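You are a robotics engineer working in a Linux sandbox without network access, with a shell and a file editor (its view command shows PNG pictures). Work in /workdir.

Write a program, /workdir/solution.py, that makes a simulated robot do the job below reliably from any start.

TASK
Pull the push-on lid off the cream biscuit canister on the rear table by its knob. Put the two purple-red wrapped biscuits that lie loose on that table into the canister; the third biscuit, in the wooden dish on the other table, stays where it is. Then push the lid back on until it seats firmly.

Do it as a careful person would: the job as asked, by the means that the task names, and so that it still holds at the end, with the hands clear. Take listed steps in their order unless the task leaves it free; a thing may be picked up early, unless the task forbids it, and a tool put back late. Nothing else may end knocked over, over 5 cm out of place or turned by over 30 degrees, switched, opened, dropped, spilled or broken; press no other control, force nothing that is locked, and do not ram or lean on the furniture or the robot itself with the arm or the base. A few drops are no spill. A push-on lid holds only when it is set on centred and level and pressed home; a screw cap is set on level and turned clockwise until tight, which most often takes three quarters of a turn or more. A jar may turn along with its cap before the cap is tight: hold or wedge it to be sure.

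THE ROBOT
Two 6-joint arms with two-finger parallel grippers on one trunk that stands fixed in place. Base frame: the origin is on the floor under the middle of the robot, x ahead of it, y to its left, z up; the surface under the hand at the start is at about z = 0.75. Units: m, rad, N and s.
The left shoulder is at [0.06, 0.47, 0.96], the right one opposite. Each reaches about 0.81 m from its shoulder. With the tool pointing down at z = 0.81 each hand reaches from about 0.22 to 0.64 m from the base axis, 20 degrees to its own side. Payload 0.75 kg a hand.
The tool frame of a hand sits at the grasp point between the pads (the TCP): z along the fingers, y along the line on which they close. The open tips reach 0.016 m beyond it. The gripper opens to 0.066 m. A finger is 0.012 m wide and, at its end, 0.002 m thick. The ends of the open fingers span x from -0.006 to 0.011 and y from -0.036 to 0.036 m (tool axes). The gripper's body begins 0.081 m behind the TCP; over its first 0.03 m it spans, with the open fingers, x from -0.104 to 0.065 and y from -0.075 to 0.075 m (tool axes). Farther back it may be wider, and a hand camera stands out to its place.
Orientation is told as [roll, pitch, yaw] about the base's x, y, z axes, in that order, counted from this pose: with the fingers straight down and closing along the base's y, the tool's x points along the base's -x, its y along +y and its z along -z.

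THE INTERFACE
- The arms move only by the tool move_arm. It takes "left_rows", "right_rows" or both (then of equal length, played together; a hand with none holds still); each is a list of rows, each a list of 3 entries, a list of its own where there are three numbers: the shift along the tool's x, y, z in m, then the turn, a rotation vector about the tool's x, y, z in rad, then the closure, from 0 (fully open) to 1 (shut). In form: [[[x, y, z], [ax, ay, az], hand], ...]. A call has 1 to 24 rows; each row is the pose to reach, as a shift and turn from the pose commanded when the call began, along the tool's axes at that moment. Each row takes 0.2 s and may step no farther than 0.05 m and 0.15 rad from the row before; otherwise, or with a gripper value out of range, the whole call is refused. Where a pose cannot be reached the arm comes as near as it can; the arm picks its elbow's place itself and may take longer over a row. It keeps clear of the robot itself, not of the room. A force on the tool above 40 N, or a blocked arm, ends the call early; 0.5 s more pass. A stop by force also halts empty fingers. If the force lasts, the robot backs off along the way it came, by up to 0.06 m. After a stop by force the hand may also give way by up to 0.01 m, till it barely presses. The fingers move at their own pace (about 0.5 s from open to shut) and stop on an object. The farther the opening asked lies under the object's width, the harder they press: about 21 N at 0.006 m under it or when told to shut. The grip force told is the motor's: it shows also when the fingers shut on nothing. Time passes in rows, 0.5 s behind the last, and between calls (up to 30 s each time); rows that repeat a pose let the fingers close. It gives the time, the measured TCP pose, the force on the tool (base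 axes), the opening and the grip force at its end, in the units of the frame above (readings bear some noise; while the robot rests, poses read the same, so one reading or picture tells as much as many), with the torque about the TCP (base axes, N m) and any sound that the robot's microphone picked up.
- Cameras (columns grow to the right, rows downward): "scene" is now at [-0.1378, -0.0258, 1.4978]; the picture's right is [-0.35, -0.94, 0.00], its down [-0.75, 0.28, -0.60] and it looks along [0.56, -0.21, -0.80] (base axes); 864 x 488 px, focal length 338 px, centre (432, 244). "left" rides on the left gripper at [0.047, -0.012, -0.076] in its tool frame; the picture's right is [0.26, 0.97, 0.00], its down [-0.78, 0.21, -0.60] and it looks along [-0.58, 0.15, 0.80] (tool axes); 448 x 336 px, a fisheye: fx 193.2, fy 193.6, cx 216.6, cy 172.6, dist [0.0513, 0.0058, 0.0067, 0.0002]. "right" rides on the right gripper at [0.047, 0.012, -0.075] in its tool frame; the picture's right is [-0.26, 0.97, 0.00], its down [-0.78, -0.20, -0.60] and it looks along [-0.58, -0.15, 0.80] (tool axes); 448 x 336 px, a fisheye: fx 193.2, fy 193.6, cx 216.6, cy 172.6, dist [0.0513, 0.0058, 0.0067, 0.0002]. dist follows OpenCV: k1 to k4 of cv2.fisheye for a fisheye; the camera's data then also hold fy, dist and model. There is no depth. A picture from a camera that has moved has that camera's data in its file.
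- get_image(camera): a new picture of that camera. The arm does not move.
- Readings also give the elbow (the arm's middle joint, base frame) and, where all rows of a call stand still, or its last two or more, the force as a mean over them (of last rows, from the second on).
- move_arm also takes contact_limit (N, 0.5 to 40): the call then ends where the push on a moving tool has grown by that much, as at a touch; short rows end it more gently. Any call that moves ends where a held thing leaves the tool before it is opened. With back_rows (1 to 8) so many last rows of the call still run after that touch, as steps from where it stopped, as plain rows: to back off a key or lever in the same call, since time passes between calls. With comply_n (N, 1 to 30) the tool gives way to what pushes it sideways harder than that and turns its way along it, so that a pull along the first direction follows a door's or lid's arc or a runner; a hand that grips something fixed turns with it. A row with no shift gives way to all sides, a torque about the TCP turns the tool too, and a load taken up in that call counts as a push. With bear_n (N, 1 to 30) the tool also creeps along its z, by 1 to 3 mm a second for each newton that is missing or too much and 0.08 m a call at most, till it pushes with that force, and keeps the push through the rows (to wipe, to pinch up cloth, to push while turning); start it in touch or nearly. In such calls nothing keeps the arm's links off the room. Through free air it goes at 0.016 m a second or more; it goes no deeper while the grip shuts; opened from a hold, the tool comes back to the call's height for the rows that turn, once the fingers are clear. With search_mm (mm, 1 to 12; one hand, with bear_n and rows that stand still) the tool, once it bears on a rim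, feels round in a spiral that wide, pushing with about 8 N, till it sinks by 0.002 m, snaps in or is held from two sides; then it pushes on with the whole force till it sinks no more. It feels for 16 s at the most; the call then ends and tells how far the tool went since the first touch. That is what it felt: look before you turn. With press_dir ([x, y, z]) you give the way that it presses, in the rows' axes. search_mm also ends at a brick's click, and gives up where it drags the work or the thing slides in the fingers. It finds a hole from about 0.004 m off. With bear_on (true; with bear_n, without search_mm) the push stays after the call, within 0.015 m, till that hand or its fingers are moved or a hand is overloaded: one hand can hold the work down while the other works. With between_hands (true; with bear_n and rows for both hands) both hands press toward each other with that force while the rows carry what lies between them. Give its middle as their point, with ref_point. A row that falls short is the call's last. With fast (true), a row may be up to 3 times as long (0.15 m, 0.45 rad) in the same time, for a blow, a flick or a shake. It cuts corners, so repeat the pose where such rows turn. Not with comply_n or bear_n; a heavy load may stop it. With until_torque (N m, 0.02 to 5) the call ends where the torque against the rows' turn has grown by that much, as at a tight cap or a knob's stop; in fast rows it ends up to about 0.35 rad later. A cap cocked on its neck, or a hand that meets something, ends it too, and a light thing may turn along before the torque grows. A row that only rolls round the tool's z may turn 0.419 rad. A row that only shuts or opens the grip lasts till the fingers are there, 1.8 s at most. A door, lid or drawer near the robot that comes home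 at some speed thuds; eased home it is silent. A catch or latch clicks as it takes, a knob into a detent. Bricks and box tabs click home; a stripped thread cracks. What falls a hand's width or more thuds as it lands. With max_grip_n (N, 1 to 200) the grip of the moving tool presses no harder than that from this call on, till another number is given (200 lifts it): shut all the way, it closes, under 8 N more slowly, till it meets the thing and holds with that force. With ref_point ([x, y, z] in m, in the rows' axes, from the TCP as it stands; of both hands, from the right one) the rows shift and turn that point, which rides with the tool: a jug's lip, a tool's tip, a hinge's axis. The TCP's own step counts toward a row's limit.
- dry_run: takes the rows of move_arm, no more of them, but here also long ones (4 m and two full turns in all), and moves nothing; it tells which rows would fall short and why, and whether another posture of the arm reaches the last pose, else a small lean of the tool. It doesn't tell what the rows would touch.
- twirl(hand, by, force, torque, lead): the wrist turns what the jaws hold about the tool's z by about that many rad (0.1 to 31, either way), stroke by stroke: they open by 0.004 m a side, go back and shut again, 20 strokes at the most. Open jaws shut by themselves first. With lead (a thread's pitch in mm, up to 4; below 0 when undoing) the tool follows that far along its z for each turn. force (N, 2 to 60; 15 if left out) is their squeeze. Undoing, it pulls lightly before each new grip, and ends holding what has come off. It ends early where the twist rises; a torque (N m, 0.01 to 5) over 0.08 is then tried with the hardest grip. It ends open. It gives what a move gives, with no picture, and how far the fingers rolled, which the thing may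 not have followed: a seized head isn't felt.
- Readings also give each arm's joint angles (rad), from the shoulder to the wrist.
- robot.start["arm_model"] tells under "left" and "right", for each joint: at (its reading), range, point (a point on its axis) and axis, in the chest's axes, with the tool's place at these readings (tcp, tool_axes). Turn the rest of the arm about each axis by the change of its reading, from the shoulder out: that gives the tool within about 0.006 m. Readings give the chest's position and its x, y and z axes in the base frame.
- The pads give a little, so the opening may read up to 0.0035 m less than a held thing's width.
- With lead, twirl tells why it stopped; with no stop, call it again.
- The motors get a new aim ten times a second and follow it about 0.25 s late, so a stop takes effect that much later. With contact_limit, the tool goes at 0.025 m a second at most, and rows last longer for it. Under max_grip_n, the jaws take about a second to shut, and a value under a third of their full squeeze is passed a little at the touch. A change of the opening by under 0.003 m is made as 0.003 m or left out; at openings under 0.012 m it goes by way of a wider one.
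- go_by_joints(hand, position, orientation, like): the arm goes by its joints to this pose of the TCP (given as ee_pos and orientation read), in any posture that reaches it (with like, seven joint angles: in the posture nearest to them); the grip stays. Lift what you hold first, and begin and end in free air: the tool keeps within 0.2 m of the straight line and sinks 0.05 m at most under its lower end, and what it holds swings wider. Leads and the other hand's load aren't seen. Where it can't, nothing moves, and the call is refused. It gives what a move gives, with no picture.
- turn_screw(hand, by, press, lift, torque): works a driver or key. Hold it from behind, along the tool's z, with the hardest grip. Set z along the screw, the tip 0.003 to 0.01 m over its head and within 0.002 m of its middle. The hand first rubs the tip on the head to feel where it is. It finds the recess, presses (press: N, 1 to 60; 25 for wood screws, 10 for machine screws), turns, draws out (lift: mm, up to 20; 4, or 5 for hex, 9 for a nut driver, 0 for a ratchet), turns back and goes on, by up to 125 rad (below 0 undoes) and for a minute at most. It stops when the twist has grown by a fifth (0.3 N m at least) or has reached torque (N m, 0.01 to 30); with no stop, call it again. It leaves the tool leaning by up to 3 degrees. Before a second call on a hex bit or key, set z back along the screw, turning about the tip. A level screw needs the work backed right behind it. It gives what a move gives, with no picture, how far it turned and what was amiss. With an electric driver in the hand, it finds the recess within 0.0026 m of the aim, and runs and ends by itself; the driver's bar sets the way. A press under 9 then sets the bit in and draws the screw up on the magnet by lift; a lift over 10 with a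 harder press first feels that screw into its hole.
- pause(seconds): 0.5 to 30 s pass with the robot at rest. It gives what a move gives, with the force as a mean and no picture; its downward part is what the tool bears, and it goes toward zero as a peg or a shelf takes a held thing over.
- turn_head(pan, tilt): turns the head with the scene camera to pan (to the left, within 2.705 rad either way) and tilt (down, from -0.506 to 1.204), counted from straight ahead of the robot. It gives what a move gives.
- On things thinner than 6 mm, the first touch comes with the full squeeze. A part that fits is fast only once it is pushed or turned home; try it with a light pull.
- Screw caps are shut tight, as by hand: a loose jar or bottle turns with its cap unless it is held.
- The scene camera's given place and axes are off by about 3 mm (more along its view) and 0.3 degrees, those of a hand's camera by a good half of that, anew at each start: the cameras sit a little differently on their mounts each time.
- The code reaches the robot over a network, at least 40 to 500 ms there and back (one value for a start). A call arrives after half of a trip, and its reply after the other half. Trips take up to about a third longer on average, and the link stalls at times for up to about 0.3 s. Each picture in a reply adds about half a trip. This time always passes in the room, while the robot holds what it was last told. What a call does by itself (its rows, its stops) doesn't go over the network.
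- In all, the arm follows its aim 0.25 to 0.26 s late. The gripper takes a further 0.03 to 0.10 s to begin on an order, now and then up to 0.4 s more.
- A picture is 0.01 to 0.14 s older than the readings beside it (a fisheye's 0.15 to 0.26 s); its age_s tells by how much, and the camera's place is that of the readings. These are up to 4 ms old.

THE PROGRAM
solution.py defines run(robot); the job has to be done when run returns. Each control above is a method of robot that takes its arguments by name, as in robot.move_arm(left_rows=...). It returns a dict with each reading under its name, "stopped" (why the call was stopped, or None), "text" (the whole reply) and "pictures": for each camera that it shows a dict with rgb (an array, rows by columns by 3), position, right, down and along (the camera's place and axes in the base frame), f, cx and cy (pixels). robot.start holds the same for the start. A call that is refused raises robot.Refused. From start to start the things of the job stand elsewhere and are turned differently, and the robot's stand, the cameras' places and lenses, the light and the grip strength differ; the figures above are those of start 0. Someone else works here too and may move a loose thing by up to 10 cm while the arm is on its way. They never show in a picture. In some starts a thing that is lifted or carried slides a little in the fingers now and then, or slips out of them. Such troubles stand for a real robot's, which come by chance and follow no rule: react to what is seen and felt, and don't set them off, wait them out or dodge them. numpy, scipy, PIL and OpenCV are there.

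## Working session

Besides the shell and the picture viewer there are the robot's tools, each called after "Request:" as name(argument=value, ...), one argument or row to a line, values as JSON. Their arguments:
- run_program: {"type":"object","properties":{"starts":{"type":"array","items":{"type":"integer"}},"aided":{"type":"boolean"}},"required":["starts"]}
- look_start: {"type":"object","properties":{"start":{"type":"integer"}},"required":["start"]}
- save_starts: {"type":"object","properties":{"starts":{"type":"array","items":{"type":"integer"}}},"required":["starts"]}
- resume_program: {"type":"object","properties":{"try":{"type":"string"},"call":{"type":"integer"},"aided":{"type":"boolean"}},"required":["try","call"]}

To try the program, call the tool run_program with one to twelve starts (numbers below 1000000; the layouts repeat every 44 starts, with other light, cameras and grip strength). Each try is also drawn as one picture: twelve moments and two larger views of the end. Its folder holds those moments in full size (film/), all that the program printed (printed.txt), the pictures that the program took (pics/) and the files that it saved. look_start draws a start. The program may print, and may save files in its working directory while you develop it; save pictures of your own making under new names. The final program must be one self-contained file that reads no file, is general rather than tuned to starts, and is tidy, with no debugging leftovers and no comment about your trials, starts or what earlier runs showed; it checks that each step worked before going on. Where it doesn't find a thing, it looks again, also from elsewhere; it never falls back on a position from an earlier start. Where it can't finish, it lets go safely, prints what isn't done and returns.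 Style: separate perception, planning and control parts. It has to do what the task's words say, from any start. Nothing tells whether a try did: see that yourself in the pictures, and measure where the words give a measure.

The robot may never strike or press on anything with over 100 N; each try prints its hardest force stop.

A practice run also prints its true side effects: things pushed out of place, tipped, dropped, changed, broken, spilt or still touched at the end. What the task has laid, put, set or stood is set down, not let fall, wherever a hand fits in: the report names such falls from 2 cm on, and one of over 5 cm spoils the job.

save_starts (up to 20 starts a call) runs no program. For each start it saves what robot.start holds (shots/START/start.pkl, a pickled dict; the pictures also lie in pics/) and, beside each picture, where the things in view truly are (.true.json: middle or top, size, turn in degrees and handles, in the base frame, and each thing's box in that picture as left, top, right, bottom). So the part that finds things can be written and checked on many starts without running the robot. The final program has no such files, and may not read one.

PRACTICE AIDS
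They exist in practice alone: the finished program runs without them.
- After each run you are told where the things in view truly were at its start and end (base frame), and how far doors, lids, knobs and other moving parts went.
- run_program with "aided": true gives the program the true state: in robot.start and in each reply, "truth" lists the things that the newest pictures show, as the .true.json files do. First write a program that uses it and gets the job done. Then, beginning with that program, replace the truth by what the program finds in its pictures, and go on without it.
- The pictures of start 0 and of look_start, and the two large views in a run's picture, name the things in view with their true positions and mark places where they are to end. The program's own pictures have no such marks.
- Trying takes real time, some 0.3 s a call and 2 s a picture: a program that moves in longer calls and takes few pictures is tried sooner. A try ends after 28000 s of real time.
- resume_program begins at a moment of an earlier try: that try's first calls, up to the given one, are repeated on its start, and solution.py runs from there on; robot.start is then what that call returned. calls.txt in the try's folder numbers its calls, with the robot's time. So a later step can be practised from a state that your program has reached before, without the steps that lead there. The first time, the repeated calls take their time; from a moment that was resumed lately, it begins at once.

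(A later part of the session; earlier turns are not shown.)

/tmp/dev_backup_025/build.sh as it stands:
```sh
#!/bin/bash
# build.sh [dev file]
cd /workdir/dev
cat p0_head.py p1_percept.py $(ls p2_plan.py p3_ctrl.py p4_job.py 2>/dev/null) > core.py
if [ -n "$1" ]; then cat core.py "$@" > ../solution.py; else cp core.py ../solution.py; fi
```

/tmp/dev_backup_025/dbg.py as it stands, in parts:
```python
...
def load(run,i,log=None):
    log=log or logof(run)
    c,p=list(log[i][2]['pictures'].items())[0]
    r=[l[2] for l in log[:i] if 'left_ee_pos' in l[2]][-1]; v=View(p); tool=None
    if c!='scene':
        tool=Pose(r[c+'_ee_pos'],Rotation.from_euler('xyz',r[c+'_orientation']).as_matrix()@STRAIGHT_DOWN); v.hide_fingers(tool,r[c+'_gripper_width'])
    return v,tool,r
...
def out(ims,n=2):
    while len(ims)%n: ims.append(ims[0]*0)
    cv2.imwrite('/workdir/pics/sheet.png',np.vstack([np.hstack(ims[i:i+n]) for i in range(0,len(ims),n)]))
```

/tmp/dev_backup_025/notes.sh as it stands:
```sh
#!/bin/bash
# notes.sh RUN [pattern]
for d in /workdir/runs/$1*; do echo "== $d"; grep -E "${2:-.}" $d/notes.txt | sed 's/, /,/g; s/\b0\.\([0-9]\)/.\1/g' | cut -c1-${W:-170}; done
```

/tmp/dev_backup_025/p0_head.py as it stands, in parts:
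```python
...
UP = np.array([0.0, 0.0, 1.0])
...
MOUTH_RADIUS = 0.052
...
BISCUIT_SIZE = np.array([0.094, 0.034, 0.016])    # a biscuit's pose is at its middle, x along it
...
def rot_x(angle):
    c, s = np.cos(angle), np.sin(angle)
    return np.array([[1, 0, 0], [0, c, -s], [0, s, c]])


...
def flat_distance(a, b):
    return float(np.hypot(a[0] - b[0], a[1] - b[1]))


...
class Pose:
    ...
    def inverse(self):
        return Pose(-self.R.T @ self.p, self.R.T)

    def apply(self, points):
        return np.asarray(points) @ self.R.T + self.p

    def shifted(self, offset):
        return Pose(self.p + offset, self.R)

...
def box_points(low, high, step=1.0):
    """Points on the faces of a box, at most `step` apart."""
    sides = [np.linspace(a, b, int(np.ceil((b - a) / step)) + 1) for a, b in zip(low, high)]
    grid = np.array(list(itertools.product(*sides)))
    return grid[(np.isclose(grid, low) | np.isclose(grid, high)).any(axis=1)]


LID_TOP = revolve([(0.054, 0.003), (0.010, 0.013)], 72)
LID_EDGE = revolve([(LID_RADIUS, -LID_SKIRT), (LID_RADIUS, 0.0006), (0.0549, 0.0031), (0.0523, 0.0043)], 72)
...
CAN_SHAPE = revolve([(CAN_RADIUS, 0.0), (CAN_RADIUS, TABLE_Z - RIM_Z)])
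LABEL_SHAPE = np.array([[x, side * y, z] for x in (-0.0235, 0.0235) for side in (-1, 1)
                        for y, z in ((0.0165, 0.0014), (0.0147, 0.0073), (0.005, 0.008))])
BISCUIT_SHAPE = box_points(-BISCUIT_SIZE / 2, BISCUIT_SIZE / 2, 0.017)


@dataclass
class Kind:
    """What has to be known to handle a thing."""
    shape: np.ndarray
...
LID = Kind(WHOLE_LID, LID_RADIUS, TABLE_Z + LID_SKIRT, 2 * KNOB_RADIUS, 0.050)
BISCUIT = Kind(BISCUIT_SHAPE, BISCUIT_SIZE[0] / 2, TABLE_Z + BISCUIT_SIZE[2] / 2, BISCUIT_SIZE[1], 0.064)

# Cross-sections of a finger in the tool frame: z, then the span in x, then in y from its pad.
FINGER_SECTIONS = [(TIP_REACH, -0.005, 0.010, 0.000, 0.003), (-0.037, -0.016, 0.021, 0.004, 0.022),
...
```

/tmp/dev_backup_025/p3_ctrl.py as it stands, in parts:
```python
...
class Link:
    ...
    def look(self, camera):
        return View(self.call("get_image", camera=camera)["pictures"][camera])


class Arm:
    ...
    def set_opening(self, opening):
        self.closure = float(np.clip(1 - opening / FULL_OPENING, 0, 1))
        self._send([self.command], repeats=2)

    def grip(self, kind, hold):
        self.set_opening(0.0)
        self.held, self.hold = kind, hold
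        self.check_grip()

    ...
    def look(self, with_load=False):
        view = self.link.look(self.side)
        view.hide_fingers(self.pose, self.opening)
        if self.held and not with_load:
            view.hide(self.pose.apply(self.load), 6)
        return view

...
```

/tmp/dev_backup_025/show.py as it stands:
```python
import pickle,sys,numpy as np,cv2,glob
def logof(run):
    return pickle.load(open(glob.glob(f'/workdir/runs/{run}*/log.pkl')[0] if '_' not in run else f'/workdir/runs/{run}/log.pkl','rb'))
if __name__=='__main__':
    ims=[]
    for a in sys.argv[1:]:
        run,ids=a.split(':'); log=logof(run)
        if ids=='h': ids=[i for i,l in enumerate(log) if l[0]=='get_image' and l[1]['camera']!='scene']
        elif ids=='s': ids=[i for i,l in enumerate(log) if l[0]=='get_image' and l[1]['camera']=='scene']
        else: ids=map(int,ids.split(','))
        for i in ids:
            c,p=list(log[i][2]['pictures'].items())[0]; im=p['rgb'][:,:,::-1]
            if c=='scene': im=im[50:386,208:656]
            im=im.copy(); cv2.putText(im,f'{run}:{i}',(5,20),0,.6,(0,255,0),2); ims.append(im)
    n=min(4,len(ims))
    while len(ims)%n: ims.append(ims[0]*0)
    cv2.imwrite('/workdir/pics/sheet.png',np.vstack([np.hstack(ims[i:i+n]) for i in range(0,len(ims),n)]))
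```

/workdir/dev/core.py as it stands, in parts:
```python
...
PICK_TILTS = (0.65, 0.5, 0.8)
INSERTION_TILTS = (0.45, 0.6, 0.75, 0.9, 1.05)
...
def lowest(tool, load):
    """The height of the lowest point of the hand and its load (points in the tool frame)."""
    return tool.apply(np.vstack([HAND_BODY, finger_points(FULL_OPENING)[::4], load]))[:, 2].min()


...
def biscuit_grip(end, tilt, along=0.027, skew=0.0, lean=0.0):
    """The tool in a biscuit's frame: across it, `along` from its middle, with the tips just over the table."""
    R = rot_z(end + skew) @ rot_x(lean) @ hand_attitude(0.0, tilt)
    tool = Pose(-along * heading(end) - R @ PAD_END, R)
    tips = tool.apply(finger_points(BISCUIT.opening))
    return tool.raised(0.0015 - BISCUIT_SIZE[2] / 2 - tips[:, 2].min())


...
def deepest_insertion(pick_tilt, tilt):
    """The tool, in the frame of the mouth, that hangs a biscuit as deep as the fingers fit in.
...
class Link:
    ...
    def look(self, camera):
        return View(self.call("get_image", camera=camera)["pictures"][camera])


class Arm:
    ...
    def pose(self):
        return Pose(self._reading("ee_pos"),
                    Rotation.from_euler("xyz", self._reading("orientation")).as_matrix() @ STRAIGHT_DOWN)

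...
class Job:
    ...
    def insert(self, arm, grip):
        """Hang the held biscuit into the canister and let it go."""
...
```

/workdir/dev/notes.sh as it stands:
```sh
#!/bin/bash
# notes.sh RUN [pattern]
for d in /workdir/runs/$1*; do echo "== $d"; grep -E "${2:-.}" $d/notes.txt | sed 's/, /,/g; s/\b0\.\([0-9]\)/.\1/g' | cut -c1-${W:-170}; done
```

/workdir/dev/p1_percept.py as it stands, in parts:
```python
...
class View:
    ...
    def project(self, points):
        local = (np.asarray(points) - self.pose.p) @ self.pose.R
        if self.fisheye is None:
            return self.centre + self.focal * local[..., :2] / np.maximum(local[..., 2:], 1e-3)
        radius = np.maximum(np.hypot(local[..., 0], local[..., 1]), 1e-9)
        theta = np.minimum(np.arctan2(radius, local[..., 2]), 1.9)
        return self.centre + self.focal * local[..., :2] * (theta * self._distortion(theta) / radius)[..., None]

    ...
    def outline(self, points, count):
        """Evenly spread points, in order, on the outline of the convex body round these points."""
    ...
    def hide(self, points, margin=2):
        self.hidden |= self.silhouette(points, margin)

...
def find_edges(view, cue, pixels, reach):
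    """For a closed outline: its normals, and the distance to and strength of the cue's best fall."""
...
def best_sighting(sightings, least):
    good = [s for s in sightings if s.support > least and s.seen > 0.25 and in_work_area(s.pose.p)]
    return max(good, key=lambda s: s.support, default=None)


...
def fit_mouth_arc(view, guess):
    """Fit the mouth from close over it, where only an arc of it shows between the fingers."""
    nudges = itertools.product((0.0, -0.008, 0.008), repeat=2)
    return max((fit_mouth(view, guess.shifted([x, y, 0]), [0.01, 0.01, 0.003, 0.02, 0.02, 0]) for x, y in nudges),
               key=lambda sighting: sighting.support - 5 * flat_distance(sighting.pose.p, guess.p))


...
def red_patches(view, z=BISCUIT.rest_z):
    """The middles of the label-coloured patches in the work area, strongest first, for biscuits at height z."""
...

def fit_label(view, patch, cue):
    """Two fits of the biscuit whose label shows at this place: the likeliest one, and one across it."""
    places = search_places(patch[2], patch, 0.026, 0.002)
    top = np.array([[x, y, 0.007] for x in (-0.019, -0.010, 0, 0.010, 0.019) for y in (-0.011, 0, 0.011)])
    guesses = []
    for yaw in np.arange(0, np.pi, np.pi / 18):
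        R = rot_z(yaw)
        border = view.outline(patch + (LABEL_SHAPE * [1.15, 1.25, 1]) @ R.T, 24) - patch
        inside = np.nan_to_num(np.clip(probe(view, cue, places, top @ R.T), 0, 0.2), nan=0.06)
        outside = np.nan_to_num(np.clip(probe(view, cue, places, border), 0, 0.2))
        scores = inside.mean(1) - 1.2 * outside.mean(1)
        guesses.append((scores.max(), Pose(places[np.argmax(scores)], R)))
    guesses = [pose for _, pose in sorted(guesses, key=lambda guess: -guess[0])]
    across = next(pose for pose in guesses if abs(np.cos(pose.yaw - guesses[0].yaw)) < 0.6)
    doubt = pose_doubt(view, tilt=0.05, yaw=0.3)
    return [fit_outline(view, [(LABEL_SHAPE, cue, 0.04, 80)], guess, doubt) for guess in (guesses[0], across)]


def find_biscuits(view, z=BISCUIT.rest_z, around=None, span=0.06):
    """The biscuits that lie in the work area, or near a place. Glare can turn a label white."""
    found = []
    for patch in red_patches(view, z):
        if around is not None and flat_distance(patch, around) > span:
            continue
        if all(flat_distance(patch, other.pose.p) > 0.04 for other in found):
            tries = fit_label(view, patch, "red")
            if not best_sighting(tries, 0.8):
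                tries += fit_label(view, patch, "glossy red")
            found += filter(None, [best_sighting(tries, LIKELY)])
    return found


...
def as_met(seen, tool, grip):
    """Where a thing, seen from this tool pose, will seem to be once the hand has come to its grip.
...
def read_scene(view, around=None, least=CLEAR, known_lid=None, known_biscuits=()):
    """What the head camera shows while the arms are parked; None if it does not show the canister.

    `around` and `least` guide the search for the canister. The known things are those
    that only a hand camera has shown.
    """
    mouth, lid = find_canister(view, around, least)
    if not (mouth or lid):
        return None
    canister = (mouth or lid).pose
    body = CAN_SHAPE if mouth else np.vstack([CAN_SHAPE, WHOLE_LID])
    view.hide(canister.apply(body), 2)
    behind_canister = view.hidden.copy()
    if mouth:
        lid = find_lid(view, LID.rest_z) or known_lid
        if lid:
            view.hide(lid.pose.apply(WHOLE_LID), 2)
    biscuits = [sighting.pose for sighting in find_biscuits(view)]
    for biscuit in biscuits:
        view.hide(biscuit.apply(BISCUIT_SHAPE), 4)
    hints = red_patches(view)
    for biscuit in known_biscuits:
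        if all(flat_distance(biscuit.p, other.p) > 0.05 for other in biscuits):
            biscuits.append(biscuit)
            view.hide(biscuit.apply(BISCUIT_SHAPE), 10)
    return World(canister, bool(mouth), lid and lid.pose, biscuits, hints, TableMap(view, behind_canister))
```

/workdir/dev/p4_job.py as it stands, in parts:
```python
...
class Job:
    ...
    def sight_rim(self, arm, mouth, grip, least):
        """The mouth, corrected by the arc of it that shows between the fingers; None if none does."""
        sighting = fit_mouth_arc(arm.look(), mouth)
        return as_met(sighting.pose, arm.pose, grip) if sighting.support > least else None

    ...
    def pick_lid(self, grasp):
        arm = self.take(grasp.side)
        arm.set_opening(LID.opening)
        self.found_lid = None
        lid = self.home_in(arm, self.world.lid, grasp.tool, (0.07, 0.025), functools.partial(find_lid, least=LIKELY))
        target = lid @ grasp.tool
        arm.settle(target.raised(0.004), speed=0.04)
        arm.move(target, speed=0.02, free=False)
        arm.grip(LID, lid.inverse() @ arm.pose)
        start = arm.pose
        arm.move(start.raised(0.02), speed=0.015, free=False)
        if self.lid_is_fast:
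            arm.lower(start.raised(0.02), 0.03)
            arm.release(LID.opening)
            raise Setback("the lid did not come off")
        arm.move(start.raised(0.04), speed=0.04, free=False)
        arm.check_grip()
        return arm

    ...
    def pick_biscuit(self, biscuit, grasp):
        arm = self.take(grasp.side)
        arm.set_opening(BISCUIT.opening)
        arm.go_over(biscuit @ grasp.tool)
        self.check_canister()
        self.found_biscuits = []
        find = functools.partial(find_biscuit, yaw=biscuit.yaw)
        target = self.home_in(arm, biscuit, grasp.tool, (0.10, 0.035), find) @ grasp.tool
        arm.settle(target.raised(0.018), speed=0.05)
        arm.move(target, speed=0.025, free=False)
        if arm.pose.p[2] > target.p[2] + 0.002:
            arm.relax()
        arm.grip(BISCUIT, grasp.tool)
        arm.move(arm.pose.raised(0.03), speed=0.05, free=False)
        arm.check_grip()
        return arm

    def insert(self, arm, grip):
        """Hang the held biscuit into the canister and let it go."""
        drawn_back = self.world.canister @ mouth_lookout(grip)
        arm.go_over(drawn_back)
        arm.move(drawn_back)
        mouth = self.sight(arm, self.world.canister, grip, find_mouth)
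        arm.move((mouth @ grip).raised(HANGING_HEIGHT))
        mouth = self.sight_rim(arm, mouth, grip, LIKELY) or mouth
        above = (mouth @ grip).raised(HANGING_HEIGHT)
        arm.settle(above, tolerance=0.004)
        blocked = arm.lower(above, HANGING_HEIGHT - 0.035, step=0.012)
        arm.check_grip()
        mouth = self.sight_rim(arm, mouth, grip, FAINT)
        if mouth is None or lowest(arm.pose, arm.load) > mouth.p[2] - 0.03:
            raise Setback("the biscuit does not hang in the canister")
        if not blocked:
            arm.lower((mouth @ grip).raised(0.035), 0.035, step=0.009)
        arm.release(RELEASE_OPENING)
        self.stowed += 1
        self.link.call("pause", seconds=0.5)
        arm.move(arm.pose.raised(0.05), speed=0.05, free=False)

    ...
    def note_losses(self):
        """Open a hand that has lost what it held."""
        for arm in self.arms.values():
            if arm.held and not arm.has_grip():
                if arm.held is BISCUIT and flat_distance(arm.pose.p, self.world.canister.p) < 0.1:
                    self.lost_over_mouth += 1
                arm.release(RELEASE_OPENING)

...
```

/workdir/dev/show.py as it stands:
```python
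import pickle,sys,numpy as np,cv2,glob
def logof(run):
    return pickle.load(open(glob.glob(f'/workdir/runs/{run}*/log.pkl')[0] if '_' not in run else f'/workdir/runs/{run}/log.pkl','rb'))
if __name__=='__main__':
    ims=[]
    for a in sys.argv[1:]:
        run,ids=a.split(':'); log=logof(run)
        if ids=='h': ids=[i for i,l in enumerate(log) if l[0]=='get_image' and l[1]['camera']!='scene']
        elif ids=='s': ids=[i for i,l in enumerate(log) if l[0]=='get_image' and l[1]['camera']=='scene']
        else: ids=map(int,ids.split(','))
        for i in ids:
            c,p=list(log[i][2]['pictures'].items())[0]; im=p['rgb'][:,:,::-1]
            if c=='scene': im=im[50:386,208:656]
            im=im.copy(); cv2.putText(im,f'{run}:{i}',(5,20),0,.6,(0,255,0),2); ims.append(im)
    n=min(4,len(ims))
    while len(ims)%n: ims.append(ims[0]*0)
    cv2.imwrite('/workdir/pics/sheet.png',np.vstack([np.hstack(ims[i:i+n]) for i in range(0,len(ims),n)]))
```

```bash
cd /workdir/dev; W=200 ./notes.sh 027_start88 | grep -B6 -A14 -m1 SETB; W=120 ./notes.sh 027_start88 'find_biscuits . \[|SETB|> pick' | tail -32;  W=220 ./notes.sh 027_start105 | grep -B8 -A1 SETB; W=220 ./notes.sh 027_start116 | grep -A45 -m1 '> close_can' | grep -v ' S '; W=150 ./notes.sh 027 fit_mouth_arc
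```

```text
 88 > pick_biscuit bis[.333,.04,.817]t0 lid[.56,.327,.772]t0 wra[.313,-.195,.758]t0 wra[.333,.04,.769]t12
 94 find_biscuits H [ .311  -.1869  .762 ] tilt[-.2  .6] yaw131 sup0.80 seen1.00
 96 find_biscuits H [ .3125 -.1912  .7639] tilt[ 1.8 -.8] yaw132 sup1.00 seen1.00
 99 grip .0334 bis[.333,.04,.817]t0 lid[.56,.327,.772]t0 wra[.313,-.195,.758]t0 wra[.333,.04,.769]t12
100 > put_down bis[.333,.04,.817]t0 lid[.56,.327,.772]t0 wra[.313,-.196,.787]t0 wra[.333,.04,.769]t12
101 move_arm stopped: stopped in row 5 (right hand): the held thing left the tool; the commanded pose is now the measured one heard: None
101 SETBACK the right arm was stopped (stopped in row 5 (right hand): the held thing left the tool; the commanded pose is now the measured one)
102 > survey bis[.333,.04,.817]t0 lid[.56,.327,.772]t0 wra[.318,-.196,.767]t90 wra[.333,.04,.769]t12
107 find_mouth S [.3266 .0444 .885 ] tilt[0. 0.] yaw0 sup1.00 seen1.00
107 find_lid S None
107 find_lid S [.5502 .3312 .764 ] tilt[0. 0.] yaw0 sup0.94 seen1.00
107 find_biscuits S 
110 find_biscuits H 
114 find_biscuits H 
117 find_biscuits H 
120 find_biscuits H 
123 find_biscuits H 
126 find_biscuits H 
130 find_biscuits H 
133 find_biscuits H 
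136 find_biscuits H 
== /workdir/runs/027_start88
 20 find_biscuits S [ .3086 -.1899  .758 ] tilt[0. 0.] yaw133 sup1.00 seen1.00 | [.35   .1963 .758 ] tilt[0. 0.] yaw1 su
 49 find_biscuits S [ .3086 -.19    .758 ] tilt[0. 0.] yaw133 sup1.00 seen1.00 | [.3503 .1962 .758 ] tilt[0. 0.] yaw1 su
 49 > pick_biscuit bis[.333,.04,.817]t0 lid[.56,.327,.772]t0 wra[.313,-.195,.758]t0 wra[.356,.191,.758]t0
 54 find_biscuits H [.3455 .1678 .7613] tilt[2.4 1. ] yaw-3 sup1.00 seen1.00
 56 find_biscuits H [.3431 .1695 .7595] tilt[3.7 .1] yaw-3 sup0.86 seen1.00
 88 find_biscuits S [ .3085 -.1899  .758 ] tilt[0. 0.] yaw133 sup1.00 seen1.00
 88 > pick_biscuit bis[.333,.04,.817]t0 lid[.56,.327,.772]t0 wra[.313,-.195,.758]t0 wra[.333,.04,.769]t12
 94 find_biscuits H [ .311  -.1869  .762 ] tilt[-.2  .6] yaw131 sup0.80 seen1.00
 96 find_biscuits H [ .3125 -.1912  .7639] tilt[ 1.8 -.8] yaw132 sup1.00 seen1.00
101 SETBACK the right arm was stopped (stopped in row 5 (right hand): the held thing left the tool; the commanded pose i
139 SETBACK a biscuit is not in sight
173 SETBACK a biscuit is not in sight
207 SETBACK a biscuit is not in sight
241 SETBACK a biscuit is not in sight
266 find_biscuits H [ .2948 -.1921  .7585] tilt[-0. -0.] yaw54 sup0.55 seen0.61
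271 > pick_biscuit bis[.333,.04,.817]t0 lid[.56,.327,.772]t0 wra[.318,-.196,.767]t90 wra[.333,.04,.769]t12
278 SETBACK a thing is not where it was seen
304 find_biscuits H [ .2947 -.1922  .7588] tilt[-0. -0.] yaw54 sup0.55 seen0.61
309 > pick_biscuit bis[.333,.04,.817]t0 lid[.56,.327,.772]t0 wra[.318,-.196,.767]t90 wra[.333,.04,.769]t12
316 SETBACK a thing is not where it was seen
351 SETBACK a biscuit is not in sight
376 find_biscuits H [ .2951 -.1924  .7581] tilt[-0. -0.] yaw54 sup0.55 seen0.61
381 > pick_biscuit bis[.333,.04,.817]t0 lid[.56,.327,.772]t0 wra[.318,-.196,.767]t90 wra[.333,.04,.769]t12
388 SETBACK a thing is not where it was seen
423 SETBACK a biscuit is not in sight
448 find_biscuits H [ .2946 -.1921  .7572] tilt[.1 0. ] yaw54 sup0.56 seen0.60
453 > pick_biscuit bis[.333,.04,.817]t0 lid[.56,.327,.772]t0 wra[.318,-.196,.767]t90 wra[.333,.04,.769]t12
460 SETBACK a thing is not where it was seen
495 SETBACK a biscuit is not in sight
 54 find_biscuits H [ .4216 -.162   .7594] tilt[4.4 1.9] yaw15 sup1.00 seen1.00
 56 find_biscuits H [ .4244 -.1617  .7579] tilt[4.6 1.1] yaw15 sup0.99 seen1.00
 59 grip .0331 bis[.572,.009,.817]t0 lid[.384,.139,.772]t0 wra[.422,-.158,.758]t0 wra[.64,.189,.758]t0
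 60 > insert bis[.572,.009,.817]t0 lid[.384,.139,.772]t0 wra[.422,-.159,.787]t0 wra[.64,.189,.758]t0
 65 find_mouth H [.5734 .0014 .8812] tilt[1.2 .2] yaw-0 sup1.00 seen0.73
 67 fit_mouth_arc [.5745 .0086 .884 ] tilt[1.3 .5] yaw-0 sup0.93 seen0.51 d[-1.6  6.8 -2.1]
 76 lower False sunk [-0.  -2.  82.7] bis[.572,.009,.817]t0 lid[.384,.139,.772]t0 wra[.595,.027,.906]t93 wra[.64,.189,.758]t0
 77 fit_mouth_arc [.5755 .0067 .8835] tilt[1.3 .6] yaw-0 sup0.72 seen0.25 d[-1.9 -3.  -.6]
 77 SETBACK the biscuit does not hang in the canister
 77 > survey bis[.572,.009,.817]t0 lid[.384,.139,.772]t0 wra[.595,.027,.906]t93 wra[.64,.189,.758]t0
151 > close_canister bis[.472,.099,.817]t0 lid[.547,-.43,.772]t0 wra[.472,.099,.77]t167 wra[.473,.102,.794]t26
155 find_mouth H [.4735 .0876 .879 ] tilt[2.7 .2] yaw-0 sup1.00 seen0.55
157 find_mouth H [.4773 .0893 .8797] tilt[3.7 .6] yaw-0 sup0.98 seen1.00
162 find_lid H [ .5551 -.4484  .7618] tilt[-.4  .6] yaw0 sup0.91 seen0.77
164 find_lid H [ .5601 -.4473  .7652] tilt[-2.4  1. ] yaw0 sup0.86 seen0.81
167 grip .0198 bis[.472,.099,.817]t0 lid[.547,-.431,.772]t0 wra[.472,.099,.77]t167 wra[.473,.102,.794]t26
169 > hook_lid bis[.472,.099,.817]t0 lid[.547,-.429,.804]t3 wra[.472,.099,.77]t167 wra[.473,.102,.794]t26
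173 fit_held_lid [ .403  -.0155  .96  ] tilt[  2.5 -11.4] yaw70 sup0.85 seen0.61 d[-.6  2.8 -5.4] 6.3
178 lower True sunk [ .2 -2.3 -4.8] lid[-2.  2.  9.] t5 can[.474,.099,.818] t1
178 SETBACK the lid did not slip over the rim
178 > survey bis[.474,.099,.818]t1 lid[.472,.101,.903]t5 wra[.473,.099,.771]t167 wra[.474,.102,.795]t26
181 > set_aside bis[.473,.099,.817]t0 lid[.369,-.471,1.125]t29 wra[.473,.099,.77]t167 wra[.474,.102,.794]t27
181 > put_down bis[.473,.099,.817]t0 lid[.369,-.471,1.125]t29 wra[.473,.099,.77]t167 wra[.474,.102,.794]t27
192 lower True sunk [-1.7  .4 19.2] bis[.473,.099,.817]t0 lid[.461,-.415,.772]t0 wra[.473,.099,.77]t167 wra[.474,.102,.794]t27
194 > survey bis[.473,.099,.817]t0 lid[.461,-.415,.772]t0 wra[.473,.099,.77]t167 wra[.474,.102,.794]t27
196 > close_canister bis[.473,.099,.817]t0 lid[.461,-.415,.772]t0 wra[.473,.099,.77]t167 wra[.474,.102,.794]t27
200 find_mouth H [.4743 .088  .8791] tilt[2.6 .2] yaw-0 sup1.00 seen0.54
202 find_mouth H [.4783 .0899 .8796] tilt[3.7 .6] yaw-0 sup0.98 seen1.00
207 find_lid H [ .4639 -.4319  .7618] tilt[.1 .9] yaw-0 sup0.90 seen0.77
209 find_lid H [ .4683 -.4316  .7646] tilt[-1.6  2. ] yaw0 sup0.87 seen0.80
212 grip .0195 bis[.473,.099,.817]t0 lid[.461,-.415,.772]t0 wra[.473,.099,.77]t167 wra[.474,.102,.794]t27
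214 > hook_lid bis[.473,.099,.817]t0 lid[.462,-.415,.813]t0 wra[.473,.099,.77]t167 wra[.474,.102,.794]t27
218 fit_held_lid [ .4058 -.0173  .9682] tilt[-2.3 -7.4] yaw91 sup0.83 seen0.64 d[ 1.  -.1  2. ] .7
224 move_arm stopped: None heard: snap
226 lower True sunk [-1.1 -1.3  3.1] lid[ 0.  1. -1.] t0 can[.474,.099,.818] t0
228 push 8 [-7.6,-10.3,8.2] lid[0. 0. 0.] t0 can[.473,.099,.817] t0
229 push 15 [-9.8,-11.6,11.3] lid[0. 0. 0.] t0 can[.473,.099,.817] t0
232 > survey bis[.473,.099,.817]t0 lid[.473,.099,.893]t0 wra[.473,.099,.77]t167 wra[.474,.102,.794]t28
243 find_mouth H None
243 find_lid H [.4758 .0992 .8764] tilt[.5 2.3] yaw-0 sup0.77 seen1.00
== /workdir/runs/027_start100
 68 fit_mouth_arc [ .6223 -.1177  .8827] tilt[-.6  2.6] yaw0 sup0.90 seen0.41 d[  4.2 -13.5  -.9]
 78 fit_mouth_arc [ .6212 -.114   .882 ] tilt[-.6  2.6] yaw0 sup0.78 seen0.23 d[ .2 -1.8 -.1]
154 fit_mouth_arc [ .6224 -.1179  .8831] tilt[-.2  2.5] yaw0 sup0.91 seen0.39 d[  3.7 -13.4  -2. ]
164 fit_mouth_arc [ .6216 -.1138  .8834] tilt[-.2  2.5] yaw0 sup0.75 seen0.23 d[-.4 -1.6  .7]
== /workdir/runs/027_start105
 67 fit_mouth_arc [.5745 .0086 .884 ] tilt[1.3 .5] yaw-0 sup0.93 seen0.51 d[-1.6  6.8 -2.1]
 77 fit_mouth_arc [.5755 .0067 .8835] tilt[1.3 .6] yaw-0 sup0.72 seen0.25 d[-1.9 -3.  -.6]
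116 fit_mouth_arc [.574  .0085 .8834] tilt[1.5 .8] yaw-0 sup0.87 seen0.52 d[-2.1  6.3 -3.3]
126 fit_mouth_arc [.5755 .0063 .8829] tilt[1.4 .9] yaw-0 sup0.61 seen0.23 d[-1.8 -4.  -.7]
182 fit_mouth_arc [.5707 .0111 .8859] tilt[-1. -1.] yaw-0 sup1.00 seen0.45 d[-1.4 -.2  2.3]
192 fit_mouth_arc [.5708 .01   .885 ] tilt[-1.1 -1.1] yaw-0 sup0.72 seen0.22 d[ 2.3  1.1 -1. ]
== /workdir/runs/027_start107
 69 fit_mouth_arc [ .5558 -.0106  .8852] tilt[-2.7 -3.2] yaw-0 sup1.00 seen0.35 d[17.4 22.7  .1]
 79 fit_mouth_arc [ .5469 -.0162  .8837] tilt[-2.6 -3.1] yaw-0 sup0.75 seen0.23 d[-2.9  1.5  .3]
128 fit_mouth_arc [ .5452 -0.      .8866] tilt[ 1.7 -3.5] yaw0 sup1.00 seen0.43 d[1.1 8.2 .7]
138 fit_mouth_arc [ .5458 -.0056  .8867] tilt[ 1.7 -3.6] yaw0 sup0.75 seen0.23 d[-3.   2.   .3]
== /workdir/runs/027_start110
 93 fit_mouth_arc [ .3375 -.0353  .8791] tilt[-1.8  1.8] yaw0 sup0.64 seen0.19 d[ 7.9 -3.3 -.3]
103 fit_mouth_arc [ .3352 -.0339  .878 ] tilt[-1.7  1.6] yaw0 sup1.00 seen0.47 d[ 1.6 -2.5 -.9]
159 fit_mouth_arc [ .3376 -.0357  .8787] tilt[-1.7  1.2] yaw0 sup0.64 seen0.19 d[ 8.1 -1.6  .5]
169 fit_mouth_arc [ .3352 -.0343  .8782] tilt[-1.8  1.4] yaw0 sup1.00 seen0.45 d[ 1.3 -1.2 -.3]
== /workdir/runs/027_start116
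 66 fit_mouth_arc [.4774 .0891 .8822] tilt[ 1.6 -.2] yaw-0 sup0.92 seen0.50 d[-19.3  14.2  -4.3]
 76 fit_mouth_arc [.4853 .0875 .8817] tilt[ 1.6 -.2] yaw-0 sup0.67 seen0.23 d[ 4.2 -1.2  .1]
130 fit_mouth_arc [.4646 .1001 .8853] tilt[-.4  .5] yaw0 sup0.14 seen0.09 d[-4.6 -.5 -.1]
140 fit_mouth_arc [.4707 .0976 .8868] tilt[-.4  .9] yaw0 sup1.00 seen0.54 d[ 1.6 -3.   1.3]
== /workdir/runs/027_start142
 69 fit_mouth_arc [.4601 .2651 .8838] tilt[-.4 -2.8] yaw-0 sup0.14 seen0.04 d[-2.1  7.5 -0. ]
 79 fit_mouth_arc [.4601 .2583 .8838] tilt[-.5 -3.2] yaw-0 sup1.00 seen0.31 d[-2.1  .7 -.1]
108 fit_mouth_arc [.4596 .2642 .8827] tilt[-1.1 -3.1] yaw-0 sup0.83 seen0.25 d[-.6  7.1 -0. ]
118 fit_mouth_arc [.4602 .2582 .8841] tilt[-.9 -3.4] yaw-0 sup1.00 seen0.55 d[3.  .9 1.5]
== /workdir/runs/027_start88
 67 fit_mouth_arc [.3313 .0249 .8893] tilt[-2.2  .8] yaw0 sup0.64 seen0.19 d[ 7.1  1.6 -.5]
 77 fit_mouth_arc [.325  .0258 .888 ] tilt[-2.5  .9] yaw0 sup1.00 seen0.38 d[-1.6 -.9 -1.1]
```

View /workdir/runs/027_start88/film.png

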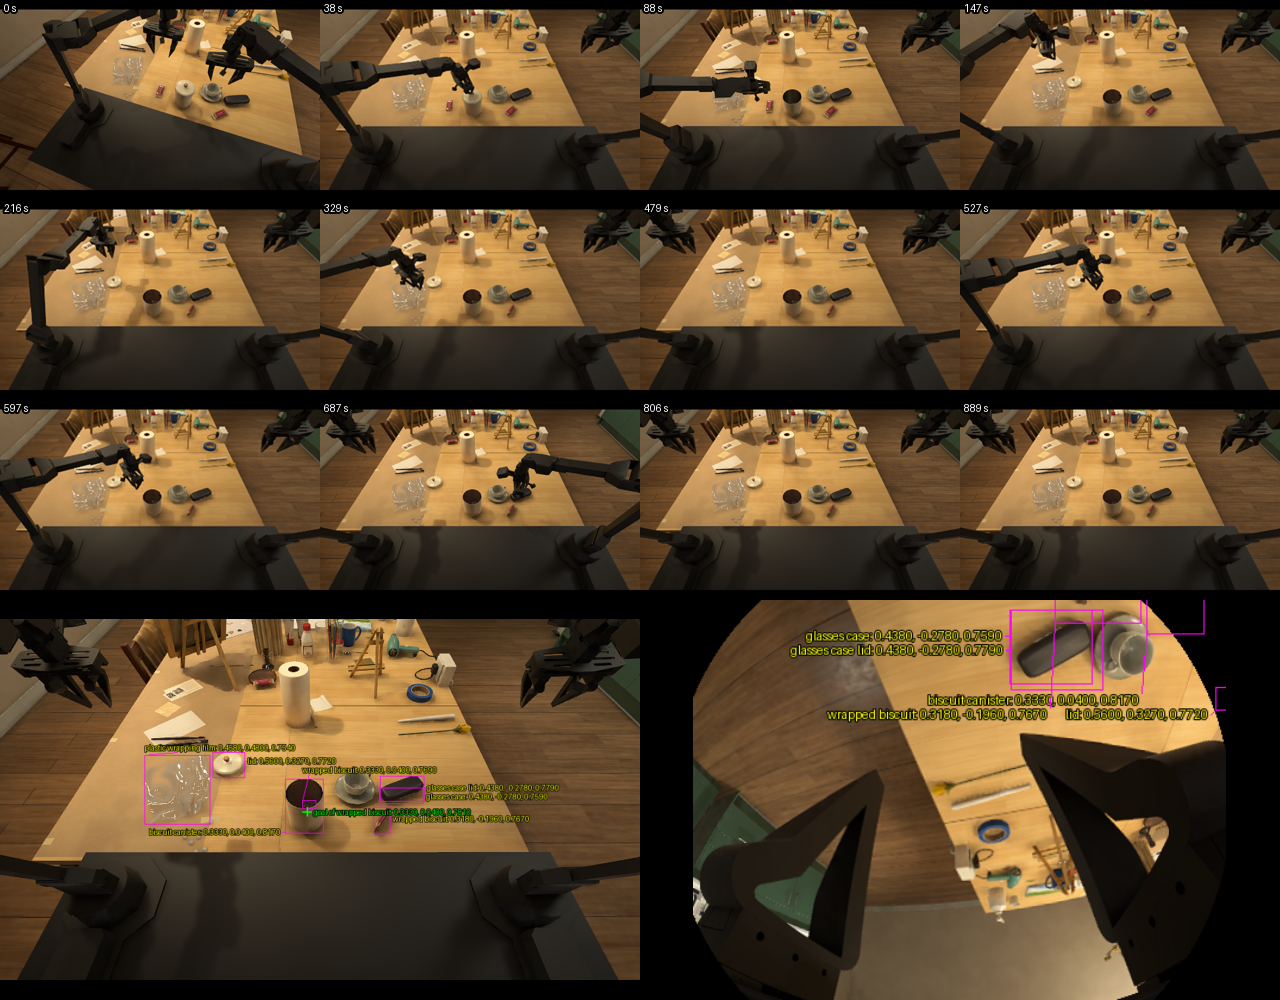

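```bash
cd /workdir/dev; cat > /tmp/sh.py <<'EOF'
import sys; sys.path.insert(0,'/workdir/dev')
from dbg import *
run='027_start88'; log=logof(run)
P=np.array([.318,-.196,.767]); ims=[]
print([t for t in log[107][2]['truth'] if 'wrapped' in t['name']])
for i,l in enumerate(log[:290]):
    if l[0]!='get_image' or i<86: continue
    v,tool,r=load(run,i,log); u=v.project(P)
    if i not in (88,94,96,107) and (v.fisheye is None or 140<i<270 or not(20<u[0]<428 and 20<u[1]<316) or v.hidden[int(u[1]),int(u[0])]): continue
    h=int(.075*v.focal[0]/np.linalg.norm(P-v.pose.p))
    def crop(a): return cv2.resize(cv2.getRectSubPix(a,(2*h,2*h),tuple(map(float,u))),(220,220),interpolation=cv2.INTER_CUBIC)
    im=crop(v.rgb[:,:,::-1].astype(np.uint8).copy()); cv2.putText(im,f'{i}',(5,20),0,.6,(0,255,0),2)
    g=lambda c,k,o:cv2.cvtColor(crop(np.clip(v.cues[c]*k+o,0,255).astype(np.uint8)),cv2.COLOR_GRAY2BGR)
    ims.append(np.vstack([im,g('red',800,60),g('dark',250,250)]))
out(ims,6)
EOF
python3 /tmp/sh.py
```

```text
[{'name': 'wrapped biscuit', 'centre': [0.318, -0.196, 0.767], 'size': [0.094, 0.034, 0.016], 'yaw': -35.0, 'tilt': 90, 'foot_top_z': [0.75, 0.784]}, {'name': 'wrapped biscuit', 'centre': [0.333, 0.04, 0.769], 'size': [0.094, 0.034, 0.016], 'yaw': -16.0, 'tilt': 12, 'foot_top_z': [0.752, 0.787]}]
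```

View /workdir/pics/sheet.png

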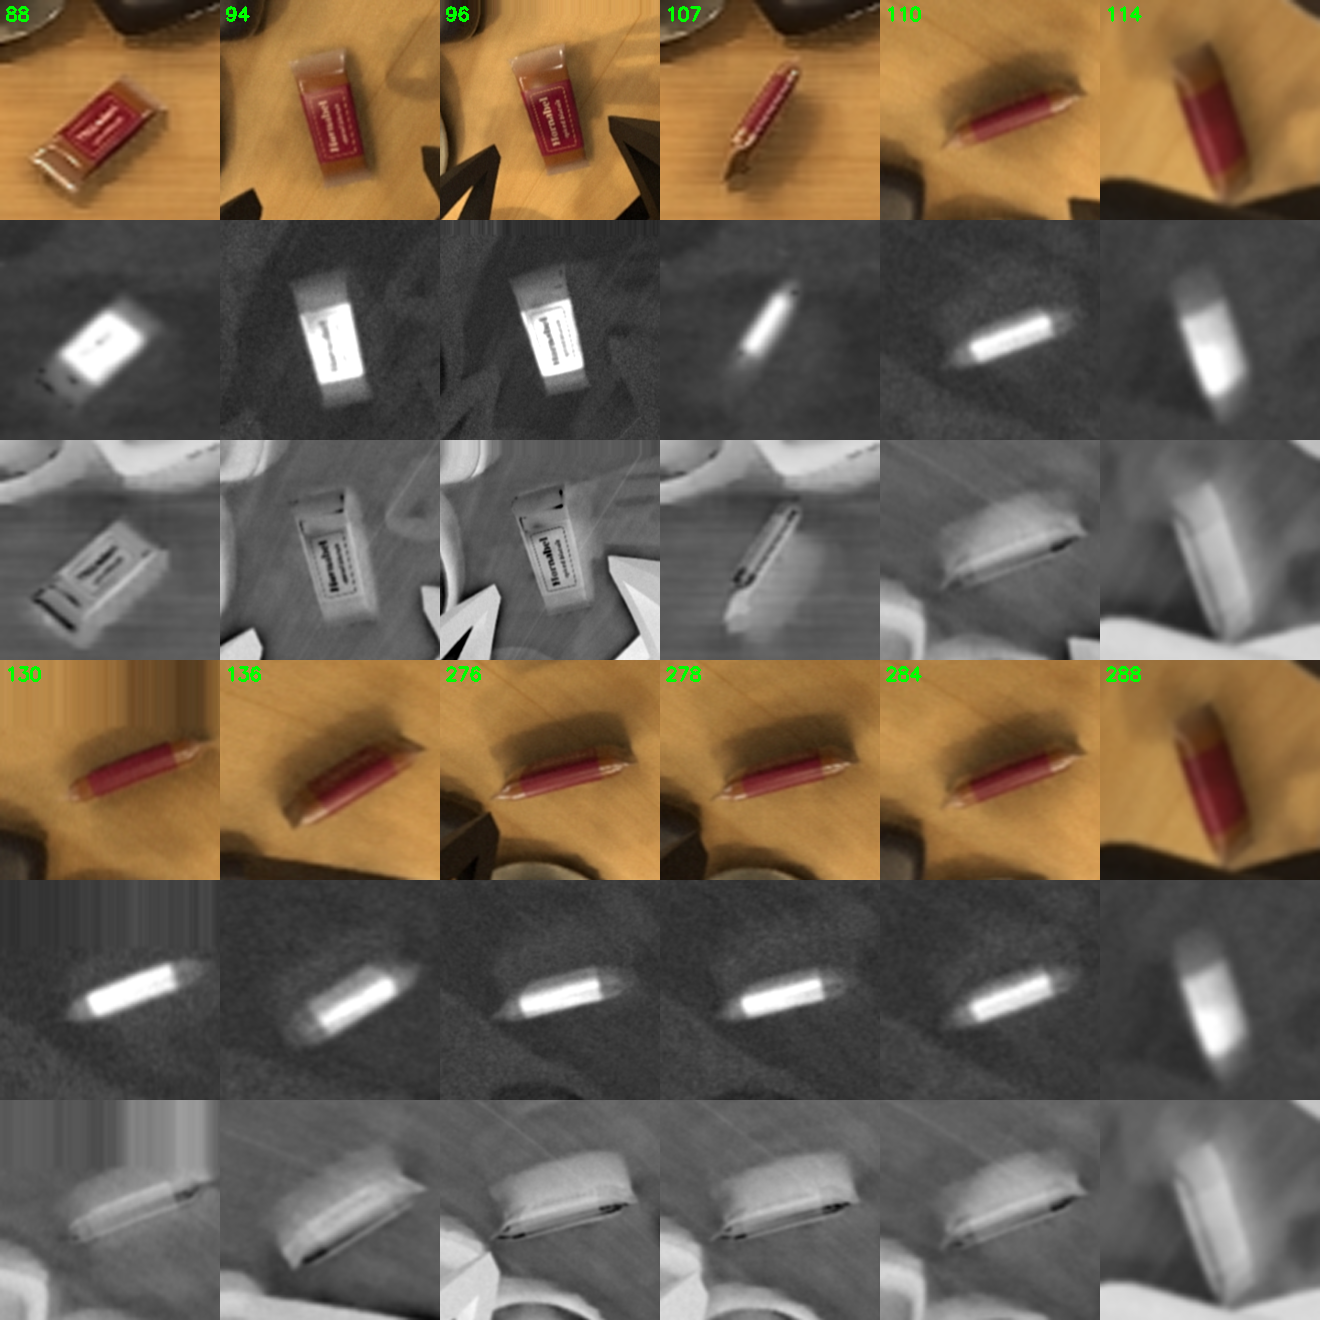

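```bash
cd /workdir/dev; python3 - <<'EOF'
def sub(f, a, b):
    s=open(f).read(); assert s.count(a)==1,(f,a,s.count(a)); open(f,'w').write(s.replace(a,b))
sub('p0_head.py','''LABEL_SHAPE = np.array([[x, side * y, z] for x in (-0.0235, 0.0235) for side in (-1, 1)
                        for y, z in ((0.0165, 0.0014), (0.0147, 0.0073), (0.005, 0.008))])
BISCUIT_SHAPE = box_points(-BISCUIT_SIZE / 2, BISCUIT_SIZE / 2, 0.017)
''','''BISCUIT_SHAPE = box_points(-BISCUIT_SIZE / 2, BISCUIT_SIZE / 2, 0.017)
LABEL_SHAPE = band([(0.0165, 0.0014), (0.0147, 0.0073), (0.005, 0.008)])
# A biscuit that has fallen may stand on its long edge. Its pose is then as if it lay flat there.
EDGEWISE_SHAPE = Pose((BISCUIT_SIZE[1] - BISCUIT_SIZE[2]) / 2 * UP, rot_x(np.pi / 2)).apply(BISCUIT_SHAPE)
EDGEWISE_LABEL = band([(0.007, -0.003), (0.008, 0.009), (0.0073, 0.0237), (0.0014, 0.0255)])
''')
sub('p0_head.py','''LID_TOP = revolve''','''def band(profile):
    """Points on the label round a biscuit, which has this (half width, height) profile."""
    return np.array([[x, side * y, z] for x in (-0.0235, 0.0235) for side in (-1, 1) for y, z in profile])


LID_TOP = revolve''')
sub('p0_head.py','''BISCUIT_SIZE[1], 0.064)
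''','''BISCUIT_SIZE[1], 0.064)
EDGEWISE_BISCUIT = replace(BISCUIT, shape=EDGEWISE_SHAPE, width=BISCUIT_SIZE[2])
''')
sub('p1_percept.py','def fit_label(view, patch, cue):','def fit_label(view, patch, label, cue):')
sub('p1_percept.py','''    top = np.array([[x, y, 0.007] for x in (-0.019, -0.010, 0, 0.010, 0.019) for y in (-0.011, 0, 0.011)])
''','''    top = label.max(0) * [[x, y, 0.9] for x in np.linspace(-0.8, 0.8, 5) for y in (-0.67, 0, 0.67)]
''')
sub('p1_percept.py','(LABEL_SHAPE * [1.15, 1.25, 1])','(label + [0.0035, 0.004, 0] * np.sign(label))')
sub('p1_percept.py','[(LABEL_SHAPE, cue, 0.04, 80)]','[(label, cue, 0.04, 80)]')
sub('p1_percept.py','''            tries = fit_label(view, patch, "red")
            if not best_sighting(tries, 0.8):
                tries += fit_label(view, patch, "glossy red")
''','''            tries = []
            for label, cue in itertools.product((LABEL_SHAPE, EDGEWISE_LABEL), ("red", "glossy red")):
                if not best_sighting(tries, 0.8):
                    tries += fit_label(view, patch, label, cue)
''')
sub('p1_percept.py','''    for biscuit in biscuits:
        view.hide(biscuit.apply(BISCUIT_SHAPE), 4)
''','''    either_way = np.vstack([BISCUIT_SHAPE, EDGEWISE_SHAPE])
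    for biscuit in biscuits:
        view.hide(biscuit.apply(either_way), 4)
''')
sub('p1_percept.py','view.hide(biscuit.apply(BISCUIT_SHAPE), 10)','view.hide(biscuit.apply(either_way), 10)')
sub('p3_ctrl.py','''    def grip(self, kind, hold):
        self.set_opening(0.0)
        self.held, self.hold = kind, hold
''','''    def grip(self, hold, *kinds):
        """Shut the fingers on a thing; its width tells of which of these kinds it is."""
        self.set_opening(0.0)
        self.held, self.hold = min(kinds, key=lambda kind: abs(kind.width - self.opening)), hold
''')
sub('p4_job.py','arm.grip(LID, lid.inverse() @ arm.pose)','arm.grip(lid.inverse() @ arm.pose, LID)')
sub('p4_job.py','arm.grip(BISCUIT, grasp.tool)','arm.grip(grasp.tool, BISCUIT, EDGEWISE_BISCUIT)')
sub('p4_job.py','if arm.held is BISCUIT and flat','if arm.held is not LID and flat')
sub('p4_job.py','if mouth is None or lowest(arm.pose, arm.load) > mouth.p[2] - 0.03:','if mouth is None or (blocked and lowest(arm.pose, arm.load) > mouth.p[2] - 0.03):')
sub('p4_job.py','''        sighting = fit_mouth_arc(arm.look(), mouth)
        return as_met''','''        expected = mouth.shifted(mouth.p - as_met(mouth, arm.pose, grip).p)
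        sighting = fit_mouth_arc(arm.look(), expected)
        return as_met''')
EOF
./build.sh dwrap.py; awk 'length>120{print FILENAME": "FNR": "length}' p?_*.py
cat > t_edge.py <<'EOF'
from dbg import *
for pt in PICK_TILTS:
  for t in INSERTION_TILTS:
    g=deepest_insertion(pt,t)
    if g is None: continue
    o=f'{pt} {t}'
    for sh in (BISCUIT_SHAPE,EDGEWISE_SHAPE):
        P=g.apply(biscuit_grip(0.,pt).inverse().apply(sh)); r=np.hypot(P[:,0],P[:,1])
        o+=f' | gap {1000*(MOUTH_RADIUS-r.max()):.0f} low {1000*P[:,2].min():.0f}'
    print(o)
run='027_start88'; log=logof(run)
P=np.array([.318,-.196,.758]); ims=[]
for i in (107,110,114,130,136,276,278,288):
    v,tool,r=load(run,i,log)
    for patch in red_patches(v):
        if flat_distance(patch,P)>.06: continue
        o=f'{i}'
        for label in (LABEL_SHAPE,EDGEWISE_LABEL):
            for cue in ('red','glossy red'):
                s=max(fit_label(v,patch,label,cue),key=lambda s:s.support); o+=f' | {s.support:.2f} {((s.pose.p-P)*1000).round()} {np.degrees(s.pose.yaw):.0f}'
        print(o)
EOF
python3 t_edge.py
```

```text
0.65 0.45 | gap 11 low -97 | gap 14 low -97
0.65 0.6 | gap 10 low -93 | gap 13 low -93
0.65 0.75 | gap 10 low -89 | gap 13 low -89
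0.65 0.9 | gap 12 low -81 | gap 15 low -81
0.65 1.05 | gap 10 low -71 | gap 13 low -73
0.5 0.45 | gap 10 low -92 | gap 8 low -92
0.5 0.6 | gap 10 low -90 | gap 13 low -90
0.5 0.75 | gap 10 low -85 | gap 12 low -85
0.5 0.9 | gap 9 low -81 | gap 12 low -81
0.5 1.05 | gap 10 low -73 | gap 12 low -73
0.8 0.45 | gap 9 low -102 | gap 12 low -102
0.8 0.6 | gap 10 low -96 | gap 13 low -96
0.8 0.75 | gap 12 low -88 | gap 15 low -88
0.8 0.9 | gap 10 low -77 | gap 13 low -79
107 | 0.47 [ 2. -8.  0.] 145 | 0.47 [ 2. -8.  0.] 145 | 0.47 [-5.  4.  0.] 146 | 0.50 [-5.  4.  0.] 145
110 | 0.41 [-9. 12.  0.] 143 | 0.41 [-9. 12.  0.] 143 | 0.44 [-3. 19.  1.] 143 | 0.44 [-0. 16.  2.] 143
114 | 0.90 [ 10. -11.   1.] 151 | 0.90 [ 10. -11.   1.] 151 | 0.83 [10. -8.  3.] 130 | 0.83 [10. -8.  3.] 130
130 | 0.51 [-23.   4.   0.] 54 | 0.51 [-23.   4.   0.] 54 | 0.99 [-8. 12.  1.] 144 | 0.99 [-8. 12.  1.] 144
136 | 0.50 [ 4. 20. -3.] 151 | 0.49 [ 4. 20. -3.] 151 | 1.00 [-1. 12.  5.] 144 | 1.00 [-1. 13.  5.] 144
276 | 0.40 [-6.  6.  0.] 143 | 0.40 [-6.  6.  1.] 143 | 0.91 [-7.  5.  7.] 143 | 0.90 [-7.  5.  6.] 143
278 | 0.45 [-7.  7.  1.] 143 | 0.45 [-7.  6.  2.] 143 | 0.91 [-8.  6. 10.] 143 | 0.94 [-7.  7.  5.] 143
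288 | 0.90 [ 10. -11.   1.] 150 | 0.90 [ 10. -11.   1.] 150 | 0.45 [-7.  5. -1.] 142 | 0.45 [-7.  5. -1.] 142
```

```bash
cd /workdir/dev; cat > t_edge2.py <<'EOF'
from dbg import *
import sys
run='027_start88'; log=logof(run)
P=np.array([.318,-.196,.758]); ims=[]
for i in (107,110,114,130,136,276,278,288):
    v,tool,r=load(run,i,log)
    for patch in red_patches(v):
        if flat_distance(patch,P)>.06: continue
        s=max(fit_label(v,patch,EDGEWISE_LABEL,'red'),key=lambda s:s.support)
        u=v.project(s.pose.p+[0,0,.01]); h=int(.05*v.focal[0]/np.linalg.norm(P-v.pose.p)); k=160/h
        M=np.array([[k,0,160-k*u[0]],[0,k,160-k*u[1]]])
        im=cv2.cvtColor(cv2.warpAffine(np.clip(v.cues['red']*600+50,0,255).astype(np.uint8),M,(320,320),flags=cv2.INTER_CUBIC),cv2.COLOR_GRAY2BGR)
        px=v.project(v.outline(s.pose.apply(EDGEWISE_LABEL),80)); nn,g,st,vis=find_edges(v,'red',px,2)
        for p,gg,ss in zip(px,g,st):
            q=M@np.append(p,1); cv2.circle(im,(int(q[0]),int(q[1])),2,(0,0,255) if ss<.032 else (0,255,255) if abs(gg)>1.2 else (255,0,0),-1)
        cv2.putText(im,f'{i} {s.support:.2f} {k:.1f}',(5,20),0,.6,(0,255,0),2); ims.append(im)
out(ims,4)
EOF
python3 t_edge2.py
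```

```text
(no output)
```

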